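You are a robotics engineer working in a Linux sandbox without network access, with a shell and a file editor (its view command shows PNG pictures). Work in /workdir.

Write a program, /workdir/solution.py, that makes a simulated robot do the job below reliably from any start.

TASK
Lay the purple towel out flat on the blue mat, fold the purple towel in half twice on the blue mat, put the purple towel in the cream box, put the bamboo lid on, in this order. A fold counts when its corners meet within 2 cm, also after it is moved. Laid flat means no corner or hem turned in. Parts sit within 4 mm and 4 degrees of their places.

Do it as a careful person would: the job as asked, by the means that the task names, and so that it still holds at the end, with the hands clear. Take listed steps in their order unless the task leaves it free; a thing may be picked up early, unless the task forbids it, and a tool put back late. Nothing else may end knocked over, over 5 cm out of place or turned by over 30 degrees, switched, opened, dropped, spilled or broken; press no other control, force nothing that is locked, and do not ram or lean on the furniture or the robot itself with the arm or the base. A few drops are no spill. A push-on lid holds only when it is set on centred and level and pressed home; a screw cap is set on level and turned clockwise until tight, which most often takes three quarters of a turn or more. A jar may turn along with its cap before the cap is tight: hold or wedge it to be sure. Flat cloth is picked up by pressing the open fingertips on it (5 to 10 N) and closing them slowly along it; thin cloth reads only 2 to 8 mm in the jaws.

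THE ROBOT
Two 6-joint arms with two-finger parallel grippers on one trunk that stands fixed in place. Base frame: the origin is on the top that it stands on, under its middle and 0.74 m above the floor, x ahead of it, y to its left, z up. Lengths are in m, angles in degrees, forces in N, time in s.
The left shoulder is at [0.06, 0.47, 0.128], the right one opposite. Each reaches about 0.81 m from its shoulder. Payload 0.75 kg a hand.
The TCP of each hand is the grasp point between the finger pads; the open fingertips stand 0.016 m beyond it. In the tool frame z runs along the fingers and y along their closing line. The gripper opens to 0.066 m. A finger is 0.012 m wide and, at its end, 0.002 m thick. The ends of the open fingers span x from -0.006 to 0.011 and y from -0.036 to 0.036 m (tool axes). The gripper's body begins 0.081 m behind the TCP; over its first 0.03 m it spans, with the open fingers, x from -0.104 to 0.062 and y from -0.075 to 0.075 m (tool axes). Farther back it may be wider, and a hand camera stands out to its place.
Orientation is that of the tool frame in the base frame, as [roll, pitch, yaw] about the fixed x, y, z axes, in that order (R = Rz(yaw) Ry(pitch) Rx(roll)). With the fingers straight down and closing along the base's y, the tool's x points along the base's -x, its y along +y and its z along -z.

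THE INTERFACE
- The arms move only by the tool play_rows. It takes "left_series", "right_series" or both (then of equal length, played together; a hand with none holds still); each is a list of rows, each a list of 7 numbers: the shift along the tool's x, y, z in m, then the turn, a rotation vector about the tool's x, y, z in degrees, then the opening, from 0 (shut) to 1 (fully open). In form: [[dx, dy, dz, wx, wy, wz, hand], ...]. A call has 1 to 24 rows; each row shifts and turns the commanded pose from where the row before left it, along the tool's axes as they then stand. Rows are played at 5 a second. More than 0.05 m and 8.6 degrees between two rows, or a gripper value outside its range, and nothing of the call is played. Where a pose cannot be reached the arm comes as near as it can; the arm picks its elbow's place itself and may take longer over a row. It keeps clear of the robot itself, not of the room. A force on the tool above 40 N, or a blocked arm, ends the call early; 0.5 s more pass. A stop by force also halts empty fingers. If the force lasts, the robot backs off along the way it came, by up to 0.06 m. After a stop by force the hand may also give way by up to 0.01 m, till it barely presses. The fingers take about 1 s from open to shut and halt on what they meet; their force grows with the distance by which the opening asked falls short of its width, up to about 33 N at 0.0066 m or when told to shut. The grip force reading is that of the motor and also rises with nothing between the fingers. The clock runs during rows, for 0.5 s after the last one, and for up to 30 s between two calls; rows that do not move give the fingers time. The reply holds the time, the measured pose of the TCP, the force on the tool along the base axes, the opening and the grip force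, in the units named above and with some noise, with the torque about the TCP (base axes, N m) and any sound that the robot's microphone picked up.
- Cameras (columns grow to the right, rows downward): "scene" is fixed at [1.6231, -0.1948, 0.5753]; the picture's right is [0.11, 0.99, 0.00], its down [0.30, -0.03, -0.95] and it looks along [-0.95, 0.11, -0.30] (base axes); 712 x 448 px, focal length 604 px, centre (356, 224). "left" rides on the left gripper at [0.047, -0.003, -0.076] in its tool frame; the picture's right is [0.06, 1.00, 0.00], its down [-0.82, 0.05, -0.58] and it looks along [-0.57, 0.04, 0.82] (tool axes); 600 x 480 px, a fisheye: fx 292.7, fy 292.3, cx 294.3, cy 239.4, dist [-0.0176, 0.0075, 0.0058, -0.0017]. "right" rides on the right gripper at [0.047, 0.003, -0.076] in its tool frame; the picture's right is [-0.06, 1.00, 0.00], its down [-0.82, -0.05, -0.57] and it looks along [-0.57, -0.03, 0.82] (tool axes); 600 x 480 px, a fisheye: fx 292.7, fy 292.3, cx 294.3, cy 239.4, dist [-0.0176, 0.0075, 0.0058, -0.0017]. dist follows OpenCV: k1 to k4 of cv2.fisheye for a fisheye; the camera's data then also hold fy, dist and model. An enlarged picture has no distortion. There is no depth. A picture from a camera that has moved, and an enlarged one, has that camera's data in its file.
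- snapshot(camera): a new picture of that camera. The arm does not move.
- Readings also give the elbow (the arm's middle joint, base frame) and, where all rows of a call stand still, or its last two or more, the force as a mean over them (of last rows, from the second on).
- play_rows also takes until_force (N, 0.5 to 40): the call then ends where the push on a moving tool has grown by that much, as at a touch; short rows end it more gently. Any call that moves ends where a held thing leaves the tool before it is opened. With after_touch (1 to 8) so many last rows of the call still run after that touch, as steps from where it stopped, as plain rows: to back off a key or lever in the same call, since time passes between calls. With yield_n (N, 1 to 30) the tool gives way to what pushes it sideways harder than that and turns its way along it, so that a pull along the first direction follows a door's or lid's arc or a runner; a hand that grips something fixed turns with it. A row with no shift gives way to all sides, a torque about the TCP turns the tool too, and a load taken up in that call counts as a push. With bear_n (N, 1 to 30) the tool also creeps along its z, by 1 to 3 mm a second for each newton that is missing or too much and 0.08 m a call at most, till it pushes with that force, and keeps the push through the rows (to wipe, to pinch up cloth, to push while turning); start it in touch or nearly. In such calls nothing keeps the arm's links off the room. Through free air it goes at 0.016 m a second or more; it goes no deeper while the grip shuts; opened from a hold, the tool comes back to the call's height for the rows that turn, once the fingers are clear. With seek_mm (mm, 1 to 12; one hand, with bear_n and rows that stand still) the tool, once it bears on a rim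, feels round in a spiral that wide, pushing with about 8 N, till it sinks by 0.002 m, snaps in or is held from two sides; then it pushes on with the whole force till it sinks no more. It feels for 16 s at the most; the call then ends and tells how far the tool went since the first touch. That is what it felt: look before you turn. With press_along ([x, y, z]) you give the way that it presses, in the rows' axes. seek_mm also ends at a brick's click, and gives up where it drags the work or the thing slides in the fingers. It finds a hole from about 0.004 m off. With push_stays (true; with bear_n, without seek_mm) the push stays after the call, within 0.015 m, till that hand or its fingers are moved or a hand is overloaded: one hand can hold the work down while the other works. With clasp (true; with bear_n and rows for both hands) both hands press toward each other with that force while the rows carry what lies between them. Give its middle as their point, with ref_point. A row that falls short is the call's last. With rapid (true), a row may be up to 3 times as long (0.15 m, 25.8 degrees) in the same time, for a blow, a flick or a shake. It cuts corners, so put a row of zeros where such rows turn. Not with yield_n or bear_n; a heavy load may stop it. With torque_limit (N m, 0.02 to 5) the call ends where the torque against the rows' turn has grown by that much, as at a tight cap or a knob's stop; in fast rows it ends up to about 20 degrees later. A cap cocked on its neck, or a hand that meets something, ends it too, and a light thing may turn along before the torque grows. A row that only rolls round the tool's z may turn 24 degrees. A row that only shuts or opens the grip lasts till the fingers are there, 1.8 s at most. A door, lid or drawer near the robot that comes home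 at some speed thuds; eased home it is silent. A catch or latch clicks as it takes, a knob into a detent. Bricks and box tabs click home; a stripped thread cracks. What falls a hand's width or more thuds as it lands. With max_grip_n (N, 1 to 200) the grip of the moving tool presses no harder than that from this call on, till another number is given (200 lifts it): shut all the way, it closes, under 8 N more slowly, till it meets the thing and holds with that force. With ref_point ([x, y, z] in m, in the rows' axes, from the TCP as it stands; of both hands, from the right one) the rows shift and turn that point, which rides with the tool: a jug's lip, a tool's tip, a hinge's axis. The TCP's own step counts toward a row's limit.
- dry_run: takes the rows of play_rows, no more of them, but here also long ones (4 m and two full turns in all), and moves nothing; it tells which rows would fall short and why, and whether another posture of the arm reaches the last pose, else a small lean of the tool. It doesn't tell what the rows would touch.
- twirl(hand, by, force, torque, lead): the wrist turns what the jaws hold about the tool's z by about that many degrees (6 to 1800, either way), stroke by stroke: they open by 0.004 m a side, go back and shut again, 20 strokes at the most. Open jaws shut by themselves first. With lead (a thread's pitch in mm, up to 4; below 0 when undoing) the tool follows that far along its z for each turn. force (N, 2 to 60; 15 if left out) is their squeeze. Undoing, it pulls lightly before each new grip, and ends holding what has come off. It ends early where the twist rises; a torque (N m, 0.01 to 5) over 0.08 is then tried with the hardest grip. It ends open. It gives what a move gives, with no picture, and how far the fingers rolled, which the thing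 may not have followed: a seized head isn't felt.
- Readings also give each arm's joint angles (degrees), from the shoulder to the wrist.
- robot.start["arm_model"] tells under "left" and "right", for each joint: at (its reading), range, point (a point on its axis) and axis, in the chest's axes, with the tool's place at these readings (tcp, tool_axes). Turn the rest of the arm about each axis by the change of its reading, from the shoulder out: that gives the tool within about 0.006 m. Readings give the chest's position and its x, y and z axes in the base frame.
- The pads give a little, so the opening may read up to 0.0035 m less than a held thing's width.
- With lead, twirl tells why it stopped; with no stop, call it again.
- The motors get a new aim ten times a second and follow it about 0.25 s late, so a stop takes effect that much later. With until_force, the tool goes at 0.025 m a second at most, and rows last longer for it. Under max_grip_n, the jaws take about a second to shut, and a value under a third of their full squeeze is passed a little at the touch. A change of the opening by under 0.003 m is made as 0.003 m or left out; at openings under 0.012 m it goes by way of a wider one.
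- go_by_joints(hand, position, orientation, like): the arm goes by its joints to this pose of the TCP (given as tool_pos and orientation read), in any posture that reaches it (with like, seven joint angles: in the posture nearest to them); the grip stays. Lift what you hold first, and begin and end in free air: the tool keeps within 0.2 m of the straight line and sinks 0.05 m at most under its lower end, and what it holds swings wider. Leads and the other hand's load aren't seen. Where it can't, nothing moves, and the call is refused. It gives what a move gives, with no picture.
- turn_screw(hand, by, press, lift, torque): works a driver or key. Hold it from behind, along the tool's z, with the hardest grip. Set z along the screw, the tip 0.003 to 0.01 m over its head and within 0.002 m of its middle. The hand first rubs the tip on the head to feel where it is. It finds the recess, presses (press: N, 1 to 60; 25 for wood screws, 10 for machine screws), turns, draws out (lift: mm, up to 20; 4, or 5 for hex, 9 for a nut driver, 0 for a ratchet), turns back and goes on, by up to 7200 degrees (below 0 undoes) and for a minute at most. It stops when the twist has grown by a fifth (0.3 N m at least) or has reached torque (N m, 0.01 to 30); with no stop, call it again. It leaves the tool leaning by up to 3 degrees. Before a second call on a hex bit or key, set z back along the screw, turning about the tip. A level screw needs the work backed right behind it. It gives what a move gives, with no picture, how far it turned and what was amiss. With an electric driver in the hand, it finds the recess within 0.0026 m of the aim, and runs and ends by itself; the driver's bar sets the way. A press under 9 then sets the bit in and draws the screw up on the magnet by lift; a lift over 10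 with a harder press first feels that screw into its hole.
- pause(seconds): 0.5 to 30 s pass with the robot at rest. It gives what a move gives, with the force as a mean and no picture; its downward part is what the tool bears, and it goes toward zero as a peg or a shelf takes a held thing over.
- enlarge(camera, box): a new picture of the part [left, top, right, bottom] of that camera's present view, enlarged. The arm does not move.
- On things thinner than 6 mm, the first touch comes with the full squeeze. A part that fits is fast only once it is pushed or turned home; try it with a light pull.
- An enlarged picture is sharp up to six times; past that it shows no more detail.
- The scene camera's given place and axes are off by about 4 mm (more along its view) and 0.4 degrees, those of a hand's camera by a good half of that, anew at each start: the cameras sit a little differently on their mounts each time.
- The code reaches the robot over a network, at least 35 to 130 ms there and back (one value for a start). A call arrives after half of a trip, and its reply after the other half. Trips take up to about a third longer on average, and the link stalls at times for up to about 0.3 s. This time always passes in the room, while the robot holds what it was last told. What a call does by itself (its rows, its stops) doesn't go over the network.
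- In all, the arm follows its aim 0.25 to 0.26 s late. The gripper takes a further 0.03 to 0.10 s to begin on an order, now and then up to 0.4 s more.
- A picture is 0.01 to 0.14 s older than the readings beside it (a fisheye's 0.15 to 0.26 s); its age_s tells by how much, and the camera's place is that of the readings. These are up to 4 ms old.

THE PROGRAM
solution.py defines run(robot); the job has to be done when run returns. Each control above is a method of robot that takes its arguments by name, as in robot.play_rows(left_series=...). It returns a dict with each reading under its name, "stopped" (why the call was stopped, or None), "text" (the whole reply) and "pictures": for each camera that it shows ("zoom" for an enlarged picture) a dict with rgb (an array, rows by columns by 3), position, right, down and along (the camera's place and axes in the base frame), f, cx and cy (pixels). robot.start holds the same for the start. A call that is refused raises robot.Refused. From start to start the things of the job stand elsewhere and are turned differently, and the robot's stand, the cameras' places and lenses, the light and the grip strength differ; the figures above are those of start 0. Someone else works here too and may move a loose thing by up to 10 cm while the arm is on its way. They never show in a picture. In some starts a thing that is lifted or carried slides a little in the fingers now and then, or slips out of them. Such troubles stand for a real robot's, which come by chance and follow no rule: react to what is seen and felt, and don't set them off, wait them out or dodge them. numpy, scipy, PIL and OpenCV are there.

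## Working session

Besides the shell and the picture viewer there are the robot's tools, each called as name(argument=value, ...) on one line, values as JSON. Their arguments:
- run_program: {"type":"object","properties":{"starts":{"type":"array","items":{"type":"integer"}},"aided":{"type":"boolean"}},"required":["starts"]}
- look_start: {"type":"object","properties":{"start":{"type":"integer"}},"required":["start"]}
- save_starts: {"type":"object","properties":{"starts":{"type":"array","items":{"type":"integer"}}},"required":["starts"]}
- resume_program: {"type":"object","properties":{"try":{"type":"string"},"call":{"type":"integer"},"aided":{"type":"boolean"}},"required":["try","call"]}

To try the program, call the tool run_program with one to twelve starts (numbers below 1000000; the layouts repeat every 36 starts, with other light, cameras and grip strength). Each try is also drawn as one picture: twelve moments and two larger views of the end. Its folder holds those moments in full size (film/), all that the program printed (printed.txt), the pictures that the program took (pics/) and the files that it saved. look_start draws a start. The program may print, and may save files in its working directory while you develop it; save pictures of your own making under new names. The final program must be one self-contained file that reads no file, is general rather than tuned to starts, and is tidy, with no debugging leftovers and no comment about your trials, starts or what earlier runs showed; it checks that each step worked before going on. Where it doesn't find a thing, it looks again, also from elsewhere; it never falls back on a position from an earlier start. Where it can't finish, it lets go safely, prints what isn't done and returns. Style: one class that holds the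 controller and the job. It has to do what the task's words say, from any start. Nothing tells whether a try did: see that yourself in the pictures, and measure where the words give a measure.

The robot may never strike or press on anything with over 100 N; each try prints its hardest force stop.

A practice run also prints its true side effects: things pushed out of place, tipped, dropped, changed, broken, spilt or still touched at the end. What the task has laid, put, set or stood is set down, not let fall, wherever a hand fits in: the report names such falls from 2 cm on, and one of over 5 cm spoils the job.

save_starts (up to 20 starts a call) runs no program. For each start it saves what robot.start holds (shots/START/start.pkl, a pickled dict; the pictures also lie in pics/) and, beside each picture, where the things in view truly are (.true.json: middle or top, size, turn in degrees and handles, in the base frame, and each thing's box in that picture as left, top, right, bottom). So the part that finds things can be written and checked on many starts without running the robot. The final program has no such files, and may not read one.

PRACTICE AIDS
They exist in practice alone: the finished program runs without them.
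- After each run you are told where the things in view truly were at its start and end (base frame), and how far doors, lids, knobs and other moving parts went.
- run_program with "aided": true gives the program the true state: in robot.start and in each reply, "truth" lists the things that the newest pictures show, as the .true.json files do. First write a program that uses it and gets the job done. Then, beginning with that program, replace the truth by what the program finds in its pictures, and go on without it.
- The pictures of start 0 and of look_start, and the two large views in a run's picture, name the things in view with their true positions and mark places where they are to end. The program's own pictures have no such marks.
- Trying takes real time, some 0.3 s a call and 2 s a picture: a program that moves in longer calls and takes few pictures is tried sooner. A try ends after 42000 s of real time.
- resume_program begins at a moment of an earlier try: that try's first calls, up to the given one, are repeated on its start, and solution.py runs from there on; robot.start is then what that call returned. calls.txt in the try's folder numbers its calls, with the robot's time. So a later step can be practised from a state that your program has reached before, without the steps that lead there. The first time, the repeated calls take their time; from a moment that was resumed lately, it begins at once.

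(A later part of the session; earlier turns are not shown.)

```bash
cd /workdir && ls dev && cat dev/core.py
```

```text
awb.py
base.py
cam.py
colstat.py
core.py
devjob.py
e1.py
e2.py
e3.py
e4.py
e5.py
e6.py
e_cal.py
ecommon.py
fit0.py
job0.py
t_fit.py
t_tips.py
tools.py
from types import SimpleNamespace

import cv2
import numpy as np
from scipy.optimize import least_squares
from scipy.spatial.transform import Rotation

HANDS = ("left", "right")
SHOULDER = {"left": np.array([0.06, 0.47, 0.128]), "right": np.array([0.06, -0.47, 0.128])}
UPPER_ARM, FOREARM, WRIST_TO_TCP, TCP_TO_TIP = 0.3059, 0.3, 0.2, 0.016
FULL_OPENING = 0.066
FINGER_CORNER = (0.0075, 0.034)
FINGERS_DOWN = np.diag([-1.0, 1.0, -1.0])

MAT_HALF = np.array([0.185, 0.23])
GRID_HALF, GRID_STEP = np.array([0.16, 0.2]), 0.04
TABLE_TINT = np.array([-0.075, -0.035])


# ---------------------------------------------------------------- geometry
# A hand's pose is [x, y, z, yaw, lean_x, lean_y]: the point between its fingertips, the heading
# of its camera (the jaws close across it), and how far the fingers are swung toward +x and +y.

def rotation(vector):
    return Rotation.from_rotvec(np.asarray(vector, float)).as_matrix()


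def turn(degrees):
    return rotation([0, 0, np.radians(degrees)])


def heading(degrees):
    return np.array([np.cos(np.radians(degrees)), np.sin(np.radians(degrees))])


def bearing(vector):
    return float(np.degrees(np.arctan2(vector[1], vector[0])))


def wrap(degrees, period=360.0):
    return (degrees + period / 2) % period - period / 2


def unit(vector):
    return vector / (np.linalg.norm(vector, axis=-1, keepdims=True) + 1e-12)


def across(vector):
    return np.array([-vector[1], vector[0]])


def axes_of(pose):
    return rotation(np.radians([pose[5], -pose[4], 0])) @ turn(pose[3]) @ FINGERS_DOWN


def pose_of(hand, tip, axes):
    lean = unit(axes[:2, 2]) * np.degrees(np.arccos(np.clip(-axes[2, 2], -1, 1)))
    upright = rotation(np.radians([lean[1], -lean[0], 0])).T @ axes
    arm = bearing(tip - SHOULDER[hand])
    return np.array([*tip, arm + wrap(bearing(-upright[:, 0]) - arm), *lean])


def within_reach(hand, pose):
    """Whether the arm gets to the pose with some room to spare in every joint."""
    axes = axes_of(pose)
    wrist = pose[:3] - (WRIST_TO_TCP + TCP_TO_TIP) * axes[:, 2] - SHOULDER[hand]
    span = np.linalg.norm(wrist)
    if not 0.2 < span < 0.588:
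        return False
    rise = np.arcsin(wrist[2] / span)
    upper = rise + np.arccos((UPPER_ARM**2 + span**2 - FOREARM**2) / (2 * UPPER_ARM * span))
    fore = rise - np.arccos((FOREARM**2 + span**2 - UPPER_ARM**2) / (2 * FOREARM * span))
    local = (turn(bearing(wrist)) @ rotation([0, -fore, 0])).T @ axes
    bend = np.degrees(np.arccos(np.clip(local[0, 2], -1, 1)))
    roll = np.degrees(np.arctan2(local[0, 1], -local[0, 0]))
    return bool(np.degrees(upper) > 13 and 12 < bend < 119 and abs(roll) < 166)


def leaned(hand, point, yaw, level=True, least=0.0):
    """The most upright pose that reaches the point, or None. Level: both fingertips stay equally high."""
    out = unit(np.asarray(point[:2]) - SHOULDER[hand][:2])
    yaw = bearing(out) + wrap(yaw - bearing(out))
    way = heading(yaw) * np.sign(heading(yaw) @ out + 1e-9) if level else out
    for lean in np.arange(least, 35 if level else 95, 2.0):
        pose = np.array([*point, yaw, *(way * lean)])
        if within_reach(hand, pose):
            return pose
    return None


# ---------------------------------------------------------------- pictures

def make_view(picture, cast=(0.0, 0.0)):
    """A picture with its camera, its log brightness and its red and blue tints against green."""
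    u, _, vt = np.linalg.svd(np.array([picture["right"], picture["down"], picture["along"]]).T)
    logs = np.log(cv2.GaussianBlur(picture["rgb"].astype(np.float32), (0, 0), 1.0) + 4)
    return SimpleNamespace(
        rgb=picture["rgb"], at=np.array(picture["position"], float), axes=u @ vt,
        focal=np.array([picture["f"], picture.get("fy", picture["f"])]),
        centre=np.array([picture["cx"], picture["cy"]]),
        fisheye=np.array(picture["dist"]) if picture.get("model") == "fisheye" else None,
        light=logs[..., 1], red=logs[..., 0] - logs[..., 1] - np.float32(cast[0]),
        blue=logs[..., 2] - logs[..., 1] - np.float32(cast[1]))


def lens_gain(view, angle):
    return np.polyval([*view.fisheye[::-1], 1.0], np.minimum(angle**2, 2.5))


def project(view, points):
    local = (np.asarray(points, float) - view.at) @ view.axes
    if view.fisheye is None:
        return local[..., :2] / np.maximum(local[..., 2:], 1e-6) * view.focal + view.centre
    angle = np.arctan2(np.linalg.norm(local[..., :2], axis=-1, keepdims=True), local[..., 2:])
    return unit(local[..., :2]) * angle * lens_gain(view, angle) * view.focal + view.centre


def rays(view, pixels):
    flat = (np.asarray(pixels, float) - view.centre) / view.focal
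    if view.fisheye is None:
        return unit(np.concatenate([flat, np.ones_like(flat[..., :1])], -1)) @ view.axes.T
    angle = radius = np.linalg.norm(flat, axis=-1, keepdims=True)
    for _ in range(4):
        angle = radius / lens_gain(view, angle)
    return np.concatenate([unit(flat) * np.sin(angle), np.cos(angle)], -1) @ view.axes.T


def on_level(view, pixels, height=0.0):
    """Where the pixels' rays meet a level plane (x, y)."""
    ray = rays(view, pixels)
    return view.at[:2] + ray[..., :2] * (height - view.at[2]) / np.minimum(ray[..., 2:], -1e-3)


def sample(image, pixels):
    """The image's values at an array of pixels; 0 outside it."""
    pixels = np.asarray(pixels, np.float32)
    flat = pixels.reshape(-1, 2)
    rows = np.zeros((len(flat) // 1024 + 1, 1024, 2), np.float32)
    rows.reshape(-1, 2)[:len(flat)] = flat
    values = cv2.remap(image.astype(np.float32), rows, None, cv2.INTER_LINEAR)
    return values.reshape(-1, *image.shape[2:])[:len(flat)].reshape(*pixels.shape[:-1], *image.shape[2:])


def morph(mask, operation, size):
    disc = cv2.getStructuringElement(cv2.MORPH_ELLIPSE, (size, size))
    return cv2.morphologyEx(mask.astype(np.uint8), operation, disc) > 0


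def lit(view, share):
    return view.light > np.percentile(view.light[::4, ::4], 95) + np.log(share)


def mat_mask(view):
    mask = (view.blue - view.red > 0.15) & (view.red < 0.1 * view.blue) & (view.blue > 0.06) & lit(view, 0.3)
    return morph(morph(mask, cv2.MORPH_CLOSE, 3), cv2.MORPH_OPEN, 5)


def table_mask(view):
    mask = np.hypot(view.red - TABLE_TINT[0], view.blue - TABLE_TINT[1]) < 0.05
    return morph(mask & lit(view, 0.45), cv2.MORPH_OPEN, 3)


def towel_mask(view):
    mask = (view.red > 0.03) & (view.red > 0.17 * view.blue) & (view.blue > 0.07) & (view.red + view.blue > 0.15)
    bright = view.light + view.blue > np.percentile(view.light[::4, ::4], 95) + np.log(0.42)
    return morph(mask & bright, cv2.MORPH_OPEN, 3)


def colour_cast(view):
    """How far this camera's rendering of the table top lies from the table's own tint."""
    x, y = np.meshgrid(np.arange(0.05, 0.55, 0.006), np.arange(-0.6, 0.6, 0.006))
    pixels = project(view, np.stack([x, y, 0 * x], -1))
    tints = sample(np.dstack([view.red, view.blue]), pixels)[sample(lit(view, 0.55), pixels) > 0.99]
    tint = TABLE_TINT
    for radius in (0.09, 0.06, 0.04, 0.03):
        near = tints[np.linalg.norm(tints - tint, axis=1) < radius]
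        if len(near) < 100:
            return np.zeros(2)
        tint = np.median(near, axis=0)
    return tint - TABLE_TINT


def crests(response, normal, where):
    """Sub-pixel maxima of a response along its normals: rows of x, y, normal x, normal y."""
    y, x = np.nonzero(where)
    at, normal = np.stack([x, y], -1), normal[y, x]
    before, here, after = sample(response, at - normal), response[y, x], sample(response, at + normal)
    shift = 0.5 * (before - after) / np.minimum(before - 2 * here + after, -1e-9)
    return np.hstack([at + normal * shift[:, None], normal])[(here >= before) & (here > after)]


def edges(image, where, least):
    slope = np.dstack([cv2.Sobel(image, -1, 1, 0), cv2.Sobel(image, -1, 0, 1)]) / 8
    size = np.linalg.norm(slope, axis=-1)
    return crests(size, unit(slope), where & (size > least))


def mat_marks(view):
    """Points on the mat's outline and on its printed lines."""
    mat = mat_mask(view)
    grey = view.rgb[..., 0].astype(np.float32) + view.rgb[..., 1]
    border = morph(mat, cv2.MORPH_DILATE, 9) & morph(table_mask(view), cv2.MORPH_DILATE, 9)
    outline = edges(cv2.GaussianBlur(grey, (0, 0), 1.2), border, 8)
    smooth = cv2.GaussianBlur(np.log(grey + 8), (0, 0), 1.5)
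    xx, xy, yy = (cv2.Sobel(smooth, -1, *order) / 4 for order in ((2, 0), (1, 1), (0, 2)))
    ridge, angle = np.hypot((xx - yy) / 2, xy) - (xx + yy) / 2, 0.5 * np.arctan2(-2 * xy, yy - xx)
    inside = morph(mat, cv2.MORPH_ERODE, 9) & (ridge > 0.006)
    return outline, crests(ridge, np.dstack([np.cos(angle), np.sin(angle)]), inside)


def thin(rows, most):
    return rows[::len(rows) // most + 1]


def move_view(view, pivot, error):
    """The view with its camera shifted by error[:3] and turned about the pivot by error[3:]."""
    spin = rotation(error[3:6])
    return SimpleNamespace(**{**vars(view), "at": pivot + error[:3] + spin @ (view.at - pivot), "axes": spin @ view.axes})


def fit_to_mat(view, pivot, guess, mat, spread=(0.003, 0.02)):
    """The camera's error (shift, turn about the pivot) that puts the mat's lines in their places, or None."""
    outline, lines = mat_marks(view)
    marks = np.vstack([thin(outline, 400), thin(lines, 1200)])
    printed = np.arange(len(marks)) >= len(thin(outline, 400))
    to_mat = turn(mat[2]).T
    seen = move_view(view, pivot, guess)
    spot = (on_level(seen, marks[:, :2]) - mat[:2]) @ to_mat[:2, :2].T
    along = marks[:, :2] + marks[:, [3, 2]] * [-1, 1]
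    run = unit((on_level(seen, along) - mat[:2]) @ to_mat[:2, :2].T - spot)
    keep = (np.abs(spot) < MAT_HALF + 0.05).all(1) & (np.abs(run).max(1) > 0.95) & (rays(seen, marks[:, :2])[:, 2] < -0.3)
    if keep.sum() < 120:
        return None
    ray, printed = rays(view, marks[keep, :2]), printed[keep]
    sheet = unit(np.cross(ray, rays(view, along[keep])))
    fixed = np.abs(run[keep]).argmin(1)
    index = np.arange(len(ray))
    scale = np.repeat(spread, 3)

    def slant(spin):
        misses = (sheet @ (to_mat @ rotation(spin)).T)[index, 1 - fixed]
        return np.concatenate([misses / 0.05, (spin - guess[3:]) / scale[3:]])

    def misses(error):
        spin = rotation(error[3:])
        eye = to_mat @ (pivot + error[:3] + spin @ (view.at - pivot) - [*mat[:2], 0])
        way = ray @ (to_mat @ spin).T
        side, down = way[index, fixed], np.minimum(way[:, 2], -1e-3)
        place = eye[fixed] - side * eye[2] / down
        line = np.clip(np.round(place / GRID_STEP) * GRID_STEP, -GRID_HALF[fixed], GRID_HALF[fixed])
        offset = np.where(printed, line, np.sign(place) * MAT_HALF[fixed]) - eye[fixed]
        return (side * eye[2] + down * offset) / np.hypot(offset, eye[2]) * view.focal[0]

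    def cost(error, width):
        miss = misses(error) / width
        return np.concatenate([np.sign(miss) * np.sqrt(np.log1p(miss**2)) / 2, (error - guess) / scale])

    results = []
    upright = np.concatenate([guess[:3], least_squares(slant, guess[3:], loss="soft_l1", x_scale=0.01).x])
    swing = GRID_STEP / max(pivot[2], 0.15)
    for start in [guess, upright] + [upright + [0, 0, 0, a * swing, b * swing, 0] for a, b in ((.6, 0), (-.6, 0), (0, .6), (0, -.6))]:
        error = start
        for width in (6.0, 2.0, 0.8):
            error = least_squares(cost, error, args=(width,), x_scale=scale, max_nfev=12, ftol=1e-3).x
        good = np.abs(misses(error)) < 1.2
        if np.linalg.norm(error[:3]) < 0.018 and np.linalg.norm(error[3:]) < 0.2:
            results.append((good.mean(), min((good & (fixed == 0)).sum(), (good & (fixed == 1)).sum()), error))
            if good.mean() > 0.7:
                break
    share, weaker, error = max(results, key=lambda result: result[0], default=(0, 0, None))
    view.fit = (share, weaker, len(ray))
    return error if share > 0.5 and weaker > 30 else None


def mount_shift(view, tcp, axes):
    """The camera's true place against its given one (tool axes), from the open fingers' outer corners."""
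    corners = np.array([[FINGER_CORNER[0], side * FINGER_CORNER[1], TCP_TO_TIP] for side in (-1, 1)])
    expected = project(view, tcp + corners @ axes.T)
    dark = ~lit(view, 0.48) & (np.hypot(view.red, view.blue) < 0.16)
    count, labels = cv2.connectedComponents(morph(dark, cv2.MORPH_OPEN, 3).astype(np.uint8))
    found = []
    for side, pixel in zip((-1, 1), expected):
        x, y = (pixel + [side * 55, 55]).astype(int)
        rows, columns = np.nonzero(labels == max(np.bincount(labels[y - 15:y + 15, x - 15:x + 15].ravel(), minlength=2)[1:].argmax() + 1, 1))
        points = np.stack([columns, rows], -1)
        points = points[np.linalg.norm(points - pixel, axis=1) < 50]
        if len(points) < 200:
            return None
        found.append(points[np.argsort(points @ [side * 0.6, 0.8])[:4]].mean(0))
    sight = rays(view, np.array(found)) @ axes
    eye = (view.at - tcp) @ axes
    normal = np.eye(3) - sight[:, :, None] * sight[:, None, :]
    shift = np.linalg.solve(normal.sum(0), np.einsum("nij,nj->i", normal, corners - eye))
    miss = np.abs(np.einsum("nij,nj->ni", normal, corners - eye - shift)).max()
    view.miss = miss
    return shift if miss < 0.0012 and np.linalg.norm(shift) < 0.012 else None
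```

```bash
cd /workdir && cat dev/job0.py dev/devjob.py dev/ecommon.py dev/tools.py
```

```text
def read_pose(reading, hand):
    axes = Rotation.from_euler("xyz", reading[hand + "_orientation"], degrees=True).as_matrix()
    return np.array(reading[hand + "_tool_pos"], float), axes


def with_sag(hand, tcp, axes):
    """The aim that lets the soft arm come to rest at this pose."""
    out = tcp[:2] - SHOULDER[hand][:2]
    return tcp + [0, 0, 0.055 * out @ out], rotation([*across(out) * -0.058, 0]) @ axes


class TowelJob:
    def __init__(self, robot):
        self.robot = robot
        self.reading = robot.start
        self.error = {hand: np.zeros(6) for hand in HANDS}
        self.calibrated = set()
        self.grip = {hand: 1.0 for hand in HANDS}
        self.mounts = {hand: [] for hand in HANDS}
        self.cast = {}
        self.mat = None

    # ------------------------------------------------------------ moving

    def pose(self, hand):
        tcp, axes = read_pose(self.reading, hand)
        axes = rotation(self.error[hand][3:]) @ axes
        return pose_of(hand, tcp + self.error[hand][:3] + TCP_TO_TIP * axes[:, 2], axes)

    def aim(self, hand, pose):
        axes = axes_of(pose)
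        tcp = pose[:3] - TCP_TO_TIP * axes[:, 2] - self.error[hand][:3]
        return with_sag(hand, tcp, rotation(-self.error[hand][3:]) @ axes)

    def play(self, paths, **options):
        """Play poses with the grip as a seventh number, one a row; False if a call was stopped."""
        series = {}
        for hand, path in paths.items():
            tcp, axes = self.aim(hand, self.pose(hand))
            series[hand] = []
            for pose in path:
                next_tcp, next_axes = self.aim(hand, pose)
                spin = Rotation.from_matrix(axes.T @ next_axes).as_rotvec(degrees=True)
                series[hand].append([float(value) for value in (*(next_tcp - tcp) @ axes, *spin, pose[6])])
                tcp, axes = next_tcp, next_axes
        for first in range(0, len(series[hand]), 24):
            rows = {hand + "_series": rows[first:first + 24] for hand, rows in series.items()}
            self.reading = self.robot.play_rows(**rows, **options)
            self.grip.update({hand: rows[first:first + 24][-1][6] for hand, rows in series.items()})
            if self.reading["stopped"]:
                return False
        return True

    def move(self, ways, grip=None, step=0.04, **options):
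        """Lead each hand through its list of poses; the hands pass their waypoints together."""
        last = {hand: np.append(self.pose(hand), self.grip[hand] if grip is None else grip) for hand in ways}
        paths = {hand: [] for hand in ways}
        for goals in zip(*ways.values()):
            goals = {hand: np.append(goal, last[hand][6])[:7] for hand, goal in zip(ways, goals)}
            changes = [goals[hand] - last[hand] for hand in ways]
            count = 1 + int(max(max(np.linalg.norm(change[:3]) / step,
                                    (abs(change[3]) + np.linalg.norm(change[4:6])) / 8) for change in changes))
            for hand in ways:
                paths[hand] += list(np.linspace(last[hand], goals[hand], count + 1)[1:])
            last = goals
        return self.play(paths, **options)

    def set_grip(self, hands, grip, rows=1, sink=0.0, **options):
        paths = {}
        for hand in hands:
            pose = self.pose(hand)
            paths[hand] = np.linspace([*pose, self.grip[hand]], [*pose - [0, 0, sink, 0, 0, 0], grip], rows + 1)[1:]
        return self.play(paths, **options)

    # ------------------------------------------------------------ looking

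    def picture(self, camera):
        picture = self.robot.snapshot(camera=camera)["pictures"][camera]
        if camera not in self.cast:
            self.cast[camera] = colour_cast(make_view(picture))
        return make_view(picture, self.cast[camera])

    def look(self, hand):
        """A picture of the hand's camera, in its true place as far as the mat's lines show it."""
        view = self.picture(hand)
        tcp, axes = read_pose(self.reading, hand)
        if self.reading[hand + "_opening"] > 0.0655 and tcp[2] > 0.1:
            shift = mount_shift(view, tcp, axes)
            if shift is not None:
                self.mounts[hand].append(shift)
        if self.mounts[hand]:
            view.at = view.at + axes @ np.median(self.mounts[hand], axis=0)
        spread = (0.003, 0.02) if hand in self.calibrated else (0.004, 0.06)
        error = fit_to_mat(view, tcp, self.error[hand], self.mat, spread)
        if error is not None:
            self.error[hand] = error
            self.calibrated.add(hand)
        view.exact = error is not None
        return move_view(view, tcp, self.error[hand])


import os, sys, time, pickle, re
np.set_printoptions(precision=4, suppress=True, linewidth=220)
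START = int(re.search(r'start(\d+)', os.getcwd()).group(1))
LOG = open('log.txt', 'w', buffering=1)
def say(*a): print(*a, file=LOG)
class Spy:
    def __init__(s, robot):
        s._r = robot; s.start = robot.start; s.Refused = robot.Refused; s.n = 0; s.truth = robot.start.get('truth'); s.calls = []; s.tag = ''
    def __getattr__(s, name):
        def f(**k):
            t = time.time(); r = getattr(s._r, name)(**k); s.n += 1
            if r.get('truth'): s.truth = r['truth']
            s.calls.append((name, k, {a: b for a, b in r.items() if a not in ('pictures', 'text')}))
            if name == 'play_rows':
                hs = [h for h in HANDS if h + '_series' in k]
                say(f'#{s.n} t{r["t"]} w{time.time()-t:.0f} n{len(k[hs[0]+"_series"])}', *[f"|{h[0]} {r[h+'_tool_pos']} {r[h+'_orientation']} F{r[h+'_contact_force']} o{r[h+'_opening']} g{r[h+'_finger_force']}" for h in hs], (r['stopped'] or '')[:90],
                    *[l[:200] for l in r['text'].split('\n') if 'reach' in l or 'sound' in l or 'hear' in l])
            return r
        return f
class Dev(TowelJob):
    def __init__(s, robot):
        super().__init__(Spy(robot)); s.views = []
    def thing(s, name='purple towel'):
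        return [t for t in s.robot.truth if t['name'] == name][-1]
    def corners(s): return np.array(s.thing()['own_corners'])
    def tw(s, tag=''):
        try: t = s.thing()
        except Exception: return
        say('   TOWEL', tag, t['own_corners'], 'open', t['lies_open'], 'top', t['top_z'], {k: v for k, v in t.items() if k not in ('own_corners', 'lies_open', 'top_z', 'corners', 'name', 'box')})
    def look(s, hand, *a, **k):
        v = super().look(hand, *a, **k)
        say(f'#{s.robot.n} look', hand, len(s.views), v.exact, np.round(getattr(v, 'fit', 0), 2), (s.error[hand][:3] * 1000).round(1), np.degrees(s.error[hand][3:]).round(1), 'pose', s.pose(hand).round(3))
        s.keep(hand, v); return v
    def keep(s, name, v):
        s.views.append(dict(name=name, call=s.robot.n, rgb=v.rgb, at=v.at, axes=v.axes, focal=v.focal, centre=v.centre, fisheye=v.fisheye, cast=s.cast.get(name, (0, 0)), truth=s.robot.truth,
                            poses={h: s.pose(h) for h in HANDS}, mat=s.mat, reading={a: b for a, b in s.reading.items() if a not in ('pictures', 'text')}, error={h: s.error[h].copy() for h in HANDS}))
    def scene(s):
        v = s.picture('scene'); say(f'#{s.robot.n} scene', len(s.views)); s.keep('scene', v); return v
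    def state(s): return {k: v for k, v in vars(s).items() if k not in ('robot', 'views', 'reading')}
    def mark(s, name):
        say('MARK', name, s.robot.n); pickle.dump(s.state(), open(f'state_{name}.pkl', 'wb'))
    def save(s): pickle.dump((s.views, s.robot.calls), open('log.pkl', 'wb'))
def run(robot):
    j = Dev(robot)
    try: experiment(j)
    except Exception:
        import traceback; traceback.print_exc(); traceback.print_exc(file=LOG)
    j.save()
def P(h,xy,z,yaw,level=False,least=0):
    p=leaned(h,np.array([xy[0],xy[1],z]),yaw,level,least)
    if p is None: p=leaned(h,np.array([xy[0],xy[1],z]),yaw,False,least)
    assert p is not None,(h,xy,z,yaw)
    return p
def still(j,hands,grips,**k):
    return j.play({h:[[*j.pose(h),g] for g in grips] for h in hands},**k)
def pinch(j,spots,g=1,z=.008,bear=5,look=True):
    j.move({h:[P(h,xy,.09,yaw,True),P(h,xy,.05,yaw,True)] for h,(xy,yaw) in spots.items()},grip=g)
    if look:
        for h in spots: j.look(h)
    j.move({h:[P(h,xy,z,yaw,True)] for h,(xy,yaw) in spots.items()})
    for h in spots: say('low',h,j.pose(h),spots[h][0])
    still(j,list(spots),[g,g,g,g,0],bear_n=bear)
    for h in spots: say('closed',h,j.pose(h))
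    j.move({h:[P(h,xy,.04,yaw,True)] for h,(xy,yaw) in spots.items()},grip=0)
    for h in spots: j.look(h)
    j.tw('pinched')
PARK={'left':([.3,.42],.25,0),'right':([.28,-.36],.24,20)}
def up(j,h,dz=.07):
    p=j.pose(h); return P(h,p[:2],p[2]+dz,p[3])
def survey(j,tag):
    mx,my=j.mat[:2]
    j.move({'left':[up(j,'left'),P('left',[mx-.1,my+.04],.31,0)],'right':[up(j,'right'),P('right',*PARK['right'])]},grip=1)
    j.look('left'); j.scene(); j.tw(tag); j.mark(tag)
def reach(j,goals,**k):
    for i in range(3):
        j.move({h:[p] for h,p in goals.items()},**k)
        if max(np.linalg.norm(j.pose(h)[:3]-p[:3]) for h,p in goals.items())<.0025: break
def pair(x,y0,gap,z,yaws=(-90,90),lean=0):
    out={}
    for h,s,yaw in zip(HANDS,(1,-1),yaws):
        p=P(h,[x,y0+s*gap/2],z,yaw,z<.03 and not lean)
        if lean: p[4]=lean
        out[h]=p
    return out
def ways(L): return {h:[p[h] for p in L] for h in HANDS}
def edge_pair(j,side):
    c=j.corners()[:,:2]
    edges=[(0,1),(2,3)]; a,b=max(edges,key=lambda e:side*c[list(e),0].mean())
    if c[a,1]<c[b,1]: a,b=b,a
    o=[i for i in range(4) if i not in (a,b)]; o.sort(key=lambda i:-c[i,1])
    return c[a],c[b],c[o[0]],c[o[1]]
def pinch_edge(j,side,g,c,inset=.018):
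    a,b,_,_=edge_pair(j,side); e=unit(b-a); n=across(e); n=n*-side*np.sign(n[0])
    spots={'left':(a+inset*e+c*n,bearing(e)),'right':(b-inset*e+c*n,bearing(-e))}
    pinch(j,spots,g)
    return np.linalg.norm(spots['left'][0]-spots['right'][0])
def resume(j,run,name):
    vars(j).update(pickle.load(open(f'/workdir/runs/{run}/state_{name}.pkl','rb')))
    j.reading=j.robot.pause(seconds=.5); j.scene()
def things(j,name): return [t for t in j.robot.truth if t['name']==name]
def tilt(p,way,deg):
    p=p.copy(); p[4:6]+=np.array(way)*deg; return p
def pinch_stack(j,h,xy,yaw,n,g,deg,z,bear=6):
    Q=lambda z:tilt(P(h,xy,z,yaw,True),n,deg)
    j.move({h:[Q(.1),Q(.06)]},grip=g); j.look(h)
    j.move({h:[Q(z)]}); say('low',j.pose(h),xy)
    still(j,[h],[g,g,g,g,g,g,0],bear_n=bear); say('closed',j.pose(h)); j.scene()
    j.tw('closed')
exec(open('/workdir/dev/core.py').read())
exec('def sheet'+open('/workdir/dev/cam.py').read().split('def sheet')[1])
import pickle,glob,os,re,sys,time
np.set_printoptions(precision=4,suppress=True,linewidth=200)
def runs(n): return sorted(glob.glob(f'/workdir/runs/{int(n):03d}_*'),key=lambda s:int(re.search(r'start(\d+)',s).group(1)))
def load(d): return pickle.load(open(d+'/log.pkl','rb'))
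def toview(e):
    pic=dict(rgb=e['rgb'],position=e['at'],right=e['axes'][:,0],down=e['axes'][:,1],along=e['axes'][:,2],f=e['focal'][0],fy=e['focal'][1],cx=e['centre'][0],cy=e['centre'][1])
    if e['fisheye'] is not None: pic.update(model='fisheye',dist=e['fisheye'])
    return make_view(pic,e['cast'])
def label(im,t):
    im=np.ascontiguousarray(im); cv2.putText(im,str(t),(4,16),0,.55,(0,0,0),3); cv2.putText(im,str(t),(4,16),0,.55,(255,255,0),1); return im
def topv(v,x0=.08,x1=.6,y0=-.2,y1=.62,res=.0015,z=.003,img=None):
    X,Y=np.meshgrid(np.arange(x0,x1,res),np.arange(y0,y1,res),indexing='ij')
    return sample(v.rgb if img is None else img,project(v,np.stack([X,Y,0*X+z],-1))).astype(np.uint8)
def crop(v,c=(.33,.2,.15),half=.36,size=(400,300)):
    q=project(v,np.array(c)); s=half*v.focal[0]/np.linalg.norm(v.at-c)
    k=size[0]/(2*s); M=np.array([[k,0,size[0]/2-k*q[0]],[0,k,size[1]/2-k*q[1]]])
    return cv2.warpAffine(v.rgb,M,size,flags=cv2.INTER_CUBIC)
def tcorners(e):
    t=[t for t in (e['truth'] or []) if t['name']=='purple towel']
    return np.array(t[0]['own_corners']) if t else None
```

```bash
cd /workdir && cat dev/e4.py; echo ------------; cat dev/e5.py; echo ------------; cat dev/e6.py
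```

```text
def experiment(j):
    j.mat=np.array([*j.thing('blue mat')['top'][:2],0]); mx,my=j.mat[:2]
    g,c=[(1,.037),(.6,.025),(.7,.012),(1,.02),(.6,.025),(.7,.012)][START%6]
    j.look('left')
    j.move({'left':[P('left',[mx,my+.22],.27,0)],'right':[P('right',[.24,-.22],.22,70)]}); j.look('left'); j.look('right')
    a=j.corners()[1]; d=unit(a[:2]-j.thing()['centre'][:2])
    pinch(j,{'left':(a[:2]-.022*d,bearing(d))})
    L=lambda y,z,yaw=85,x=.3:P('left',[x,y],z,yaw)
    j.move({'left':[L(.36,.3,30,.33),L(.22,.49),L(.05,.49)]}); j.scene(); j.tw('hang')
    hang=j.pose('left')[2]-j.corners()[:,2].min()
    j.move({'left':[L(.07,hang),L(.19,hang-.03),L(.29,hang-.09),L(.35,hang-.16)]})
    j.move({'right':[P('right',[.26,-.02],.17,80)]}); j.look('right'); j.scene(); j.tw('tail'); j.mark('tail')
    t=j.corners()[3]; d=unit(t[:2]-j.pose('left')[:2])
    pinch(j,{'right':(t[:2]-.025*d,bearing(-d))})
    y0=my+.06
    j.move(ways([pair(.28,y0,.36,.24,(90,90)),pair(.16,y0,.40,.25,(90,90))])); j.scene(); j.tw('diag')
    j.move(ways([pair(x,y0,.40,z,(90,90)) for x,z in ((.17,.21),(.28,.16),(.36,.09),(.41,.02))]))
    j.set_grip(['left'],.6)
    j.move({'left':[j.pose('left')+[0,.02,.07,0,0,0],P('left',[.22,my+.16],.26,0)]},grip=1); j.look('left'); j.tw('triangle'); j.mark('triangle')
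    b=j.corners()[2,:2]; e=unit(j.pose('right')[:2]-b); n=across(e)
    spot=b+.018*e+c*n; gap=np.linalg.norm(spot-j.pose('right')[:2])-.005; say('gap',gap)
    pinch(j,{'left':(spot,bearing(e))},g)
    y0=my+.025; Y=(-90,60)
    j.move(ways([pair(.36,y0,gap-.02,.2,Y),pair(.5,y0,gap,.28,Y)])); j.scene(); j.tw('sheet')
    j.move(ways([pair(x,y0,gap,z,Y) for x,z in ((.5,.25),(.39,.2),(.29,.12),(.22,.04),(.2,.012))]))
    j.set_grip(HANDS,.5); survey(j,'lay1')
    gap=pinch_edge(j,1,g,c); say('gap',gap)
    j.move(ways([pair(.36,y0,gap,.16),pair(.25,y0,gap,.29),pair(mx-.22,y0,gap,.28)])); j.scene(); j.tw('sheet2')
    j.move(ways([pair(mx+x,y0,gap,z) for x,z in ((-.21,.235),(-.11,.19),(-.02,.11),(.045,.04),(.065,.012))]))
    j.set_grip(HANDS,.5); survey(j,'flat')
    if j.thing()['lies_open']<.85: return
    gap=pinch_edge(j,1,g,c); j.mark('held1')
    _,_,p,q=edge_pair(j,1); end=(p+q)/2; x0=(j.pose('left')[0]+j.pose('right')[0])/2; x1=end[0]+c+.033*g*.8; y0=end[1]; lean=30*(START%2)
    j.move(ways([pair(x0+(x1-x0)*u,y0,gap,z,lean=lean*min(1,u*1.3)) for u,z in ((.2,.06),(.5,.07),(.8,.05),(1,.018))])); j.scene(); j.look('left'); j.tw('over')
    j.set_grip(HANDS,.4); j.scene(); j.tw('released')
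    j.move({h:[j.pose(h)+[-.02,0,.04,0,0,0]] for h in HANDS}); survey(j,'fold1')
------------
def experiment(j):
    resume(j,f'008_start{START}','fold1'); mx,my=j.mat[:2]
    j.move({'right':[P('right',*PARK['right'])]})
    c=j.corners()[:,:2]; left=c[c[:,1]>my].mean(0); right=c[c[:,1]<my].mean(0)
    e=unit(right-left); far=across(e); off=.06
    spot=left+off*far+.012*e; goal=right+off*far-.05*e
    pinch_stack(j,'left',spot,bearing(far),e,.7,6,.012)
    j.move({'left':[P('left',spot+(goal-spot)*u,z,bearing(far)) for u,z in ((.12,.06),(.3,.11),(.55,.12))]},grip=0); j.look('left'); j.scene(); j.tw('mid')
    right=j.corners()[[0,3],:2].mean(0); goal=right+off*far-.033*e
    j.move({'left':[P('left',goal-.06*e,.08,bearing(far)),P('left',goal-.02*e,.045,bearing(far))]})
    reach(j,{'left':P('left',goal,.028,bearing(far))}); say('goal',goal,j.pose('left')); j.scene(); j.tw('down')
    j.set_grip(['left'],.4); j.scene(); j.tw('released')
    j.move({'left':[P('left',goal+.015*e,.075,bearing(far))]}); survey(j,'fold2')
    j.move({'left':[P('left',*PARK['left'])],'right':[P('right',[.22,-.08],.2,0)]}); j.look('right')
    box=things(j,'cream box')[0]; lid=things(j,'bamboo lid')[0]
    c=j.corners()[:,:2].mean(0); spot=c+off*far-.012*e
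    pinch_stack(j,'right',spot,bearing(far),-e,.8,12,.018)
    bc=np.array(box['top'][:2]); yaw=box['yaw']-90; u=heading(yaw)
    B=lambda a,z:P('right',bc+a*u+across(u)*(off-.075),z,yaw-90)
    j.move({'right':[P('right',spot+[0,.02],.07,0)]},grip=0); j.scene(); j.look('right'); j.tw('lifting')
    j.move({'right':[P('right',spot+[0,.07],.16,0),P('right',spot+[0,.05],.26,-20)]}); j.scene(); j.look('right'); j.tw('lifted')
    j.move({'right':[B(.09,.26),B(.09,.19)]}); j.scene(); j.tw('above')
    j.move({'right':[B(.02,.15),B(-.04,.09),B(-.07,.035)]}); j.scene(); j.tw('in')
    j.set_grip(['right'],.4); j.move({'right':[B(-.075,.09)]}); j.move({'right':[P('right',bc+[-.02,-.03],.26,60)]},grip=1); j.look('right'); j.scene(); j.tw('boxed'); j.mark('boxed')
    j.move({'right':[P('right',bc+[-.06,0],.27,0)]}); j.look('right')
    lc=np.array(lid['centre'][:2]); ly=lid['yaw']-90
    j.move({'right':[P('right',lc+[-.06,0],.25,0)]}); j.look('right')
    j.move({'right':[P('right',lc+[0,0],.06,ly)]}); j.look('right'); j.mark('overlid')
    reach(j,{'right':P('right',lc,.021,ly)}); j.look('right'); j.set_grip(['right'],0); j.look('right'); say(things(j,'bamboo lid'))
    j.move({'right':[P('right',lc,.1,ly)]}); j.look('right'); j.scene(); say(things(j,'bamboo lid'),j.pose('right'))
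    reach(j,{'right':P('right',bc,.1,yaw)}); j.look('right'); j.scene(); say(things(j,'bamboo lid'),j.pose('right')); j.mark('overbox')
    j.move({'right':[P('right',bc,.055,yaw)]},until_force=8); j.look('right'); j.scene(); say(things(j,'bamboo lid'),j.pose('right'))
    j.set_grip(['right'],1); j.move({'right':[P('right',bc,.14,yaw),P('right',bc+[-.06,0],.28,0)]}); j.look('right'); j.scene(); say(j.robot.truth)
------------
def experiment(j):
    j.mat=np.array([*j.thing('blue mat')['top'][:2],0]); mx,my=j.mat[:2]
    def rep(tag):
        b=things(j,'cream box'); l=things(j,'bamboo lid')
        b=[t for t in b if 'centre' in t]
        say('  LID',tag,*[(t['centre'],t['yaw'],t['tilt']) for t in l+b],j.pose('right'))
    j.scene(); j.look('left'); j.look('right')
    box=things(j,'cream box') or [t for t in j.robot.start['truth'] if t['name']=='cream box']; box=box[0]
    lid=[t for t in j.robot.start['truth'] if t['name']=='bamboo lid'][0]; tw=[t for t in j.robot.start['truth'] if t['name']=='purple towel'][0]['centre']
    j.move({'left':[P('left',[mx-.08,my+.1],.32,0)],'right':[P('right',[.24,-.33],.33,0)]}); j.look('left'); j.look('right')
    j.move({'left':[P('left',[tw[0]-.06,tw[1]],.3,0)],'right':[P('right',[.37,-.33],.33,0)]}); j.look('left'); j.look('right')
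    bc=np.array(box['top'][:2]); yaw=box['yaw']-90; u=heading(yaw); v=across(u)
    lc=np.array(lid['centre'][:2]); ly=lid['yaw']-90
    j.move({'left':[P('left',[tw[0]+.06,tw[1]],.3,0)],'right':[P('right',bc-.02*u,.32,yaw)]}); j.look('left'); j.look('right')
    reach(j,{'right':P('right',bc,.1,yaw)}); j.look('right'); E=j.error['right'].copy()
    j.move({'right':[P('right',lc-.02*heading(ly),.28,ly)]}); j.look('right')
    j.move({'right':[P('right',lc,.07,ly)]}); j.look('right')
    reach(j,{'right':P('right',lc,.017,ly)}); j.look('right'); j.set_grip(['right'],0); j.look('right'); rep('gripped')
    j.move({'right':[P('right',lc,.1,ly)]}); j.look('right'); rep('lifted')
    s=j.robot.start['pictures']['scene']; q=project(make_view(s),np.array([*lc,.09])); 
    try: z=j.robot.enlarge(camera='scene',box=[int(q[0]-90),int(q[1]-45),int(q[0]+90),int(q[1]+45)]); cv2.imwrite('zoom.png',z['pictures']['zoom']['rgb'][...,::-1])
    except Exception as e: say(e)
    j.error['right']=E.copy()
    reach(j,{'right':P('right',bc,.1,yaw)}); j.look('right'); j.scene(); rep('over'); j.error['right']=E.copy()
    l=things(j,'bamboo lid')[0]; p=j.pose('right'); off=p[:3]-l['centre']; dy=p[3]-(l['yaw']-90)
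    T=lambda d,z,t:tilt(P('right',bc+off[:2]+d*(u+v),z+off[2],yaw+dy),-(u+v),-t)
    t=4 if START%2 else 0
    if t:
        reach(j,{'right':T(.005,.072+.37*.5*np.tan(np.radians(t))*1.1-.004,t)}); j.scene(); rep('corner in')
        j.move({'right':[T(-.005,.072+.37*.5*np.tan(np.radians(t))*1.1-.004,t)]}); j.scene(); rep('slid')
        j.move({'right':[T(-.005,.066,0)]})
    else:
        reach(j,{'right':T(0,.078,0)}); j.scene(); rep('above'); j.move({'right':[T(0,.065,0)]})
    j.scene(); rep('down')
    for d in (u,-u,v,-v):
        p=j.pose('right'); p[:2]=bc+off[:2]+.009*d; j.move({'right':[p]}); j.scene(); rep('wiggle')
    j.set_grip(['right'],1); j.move({'right':[P('right',bc,.14,yaw),P('right',bc-.02*u,.32,yaw)]}); j.look('right'); j.scene(); rep('end')
```

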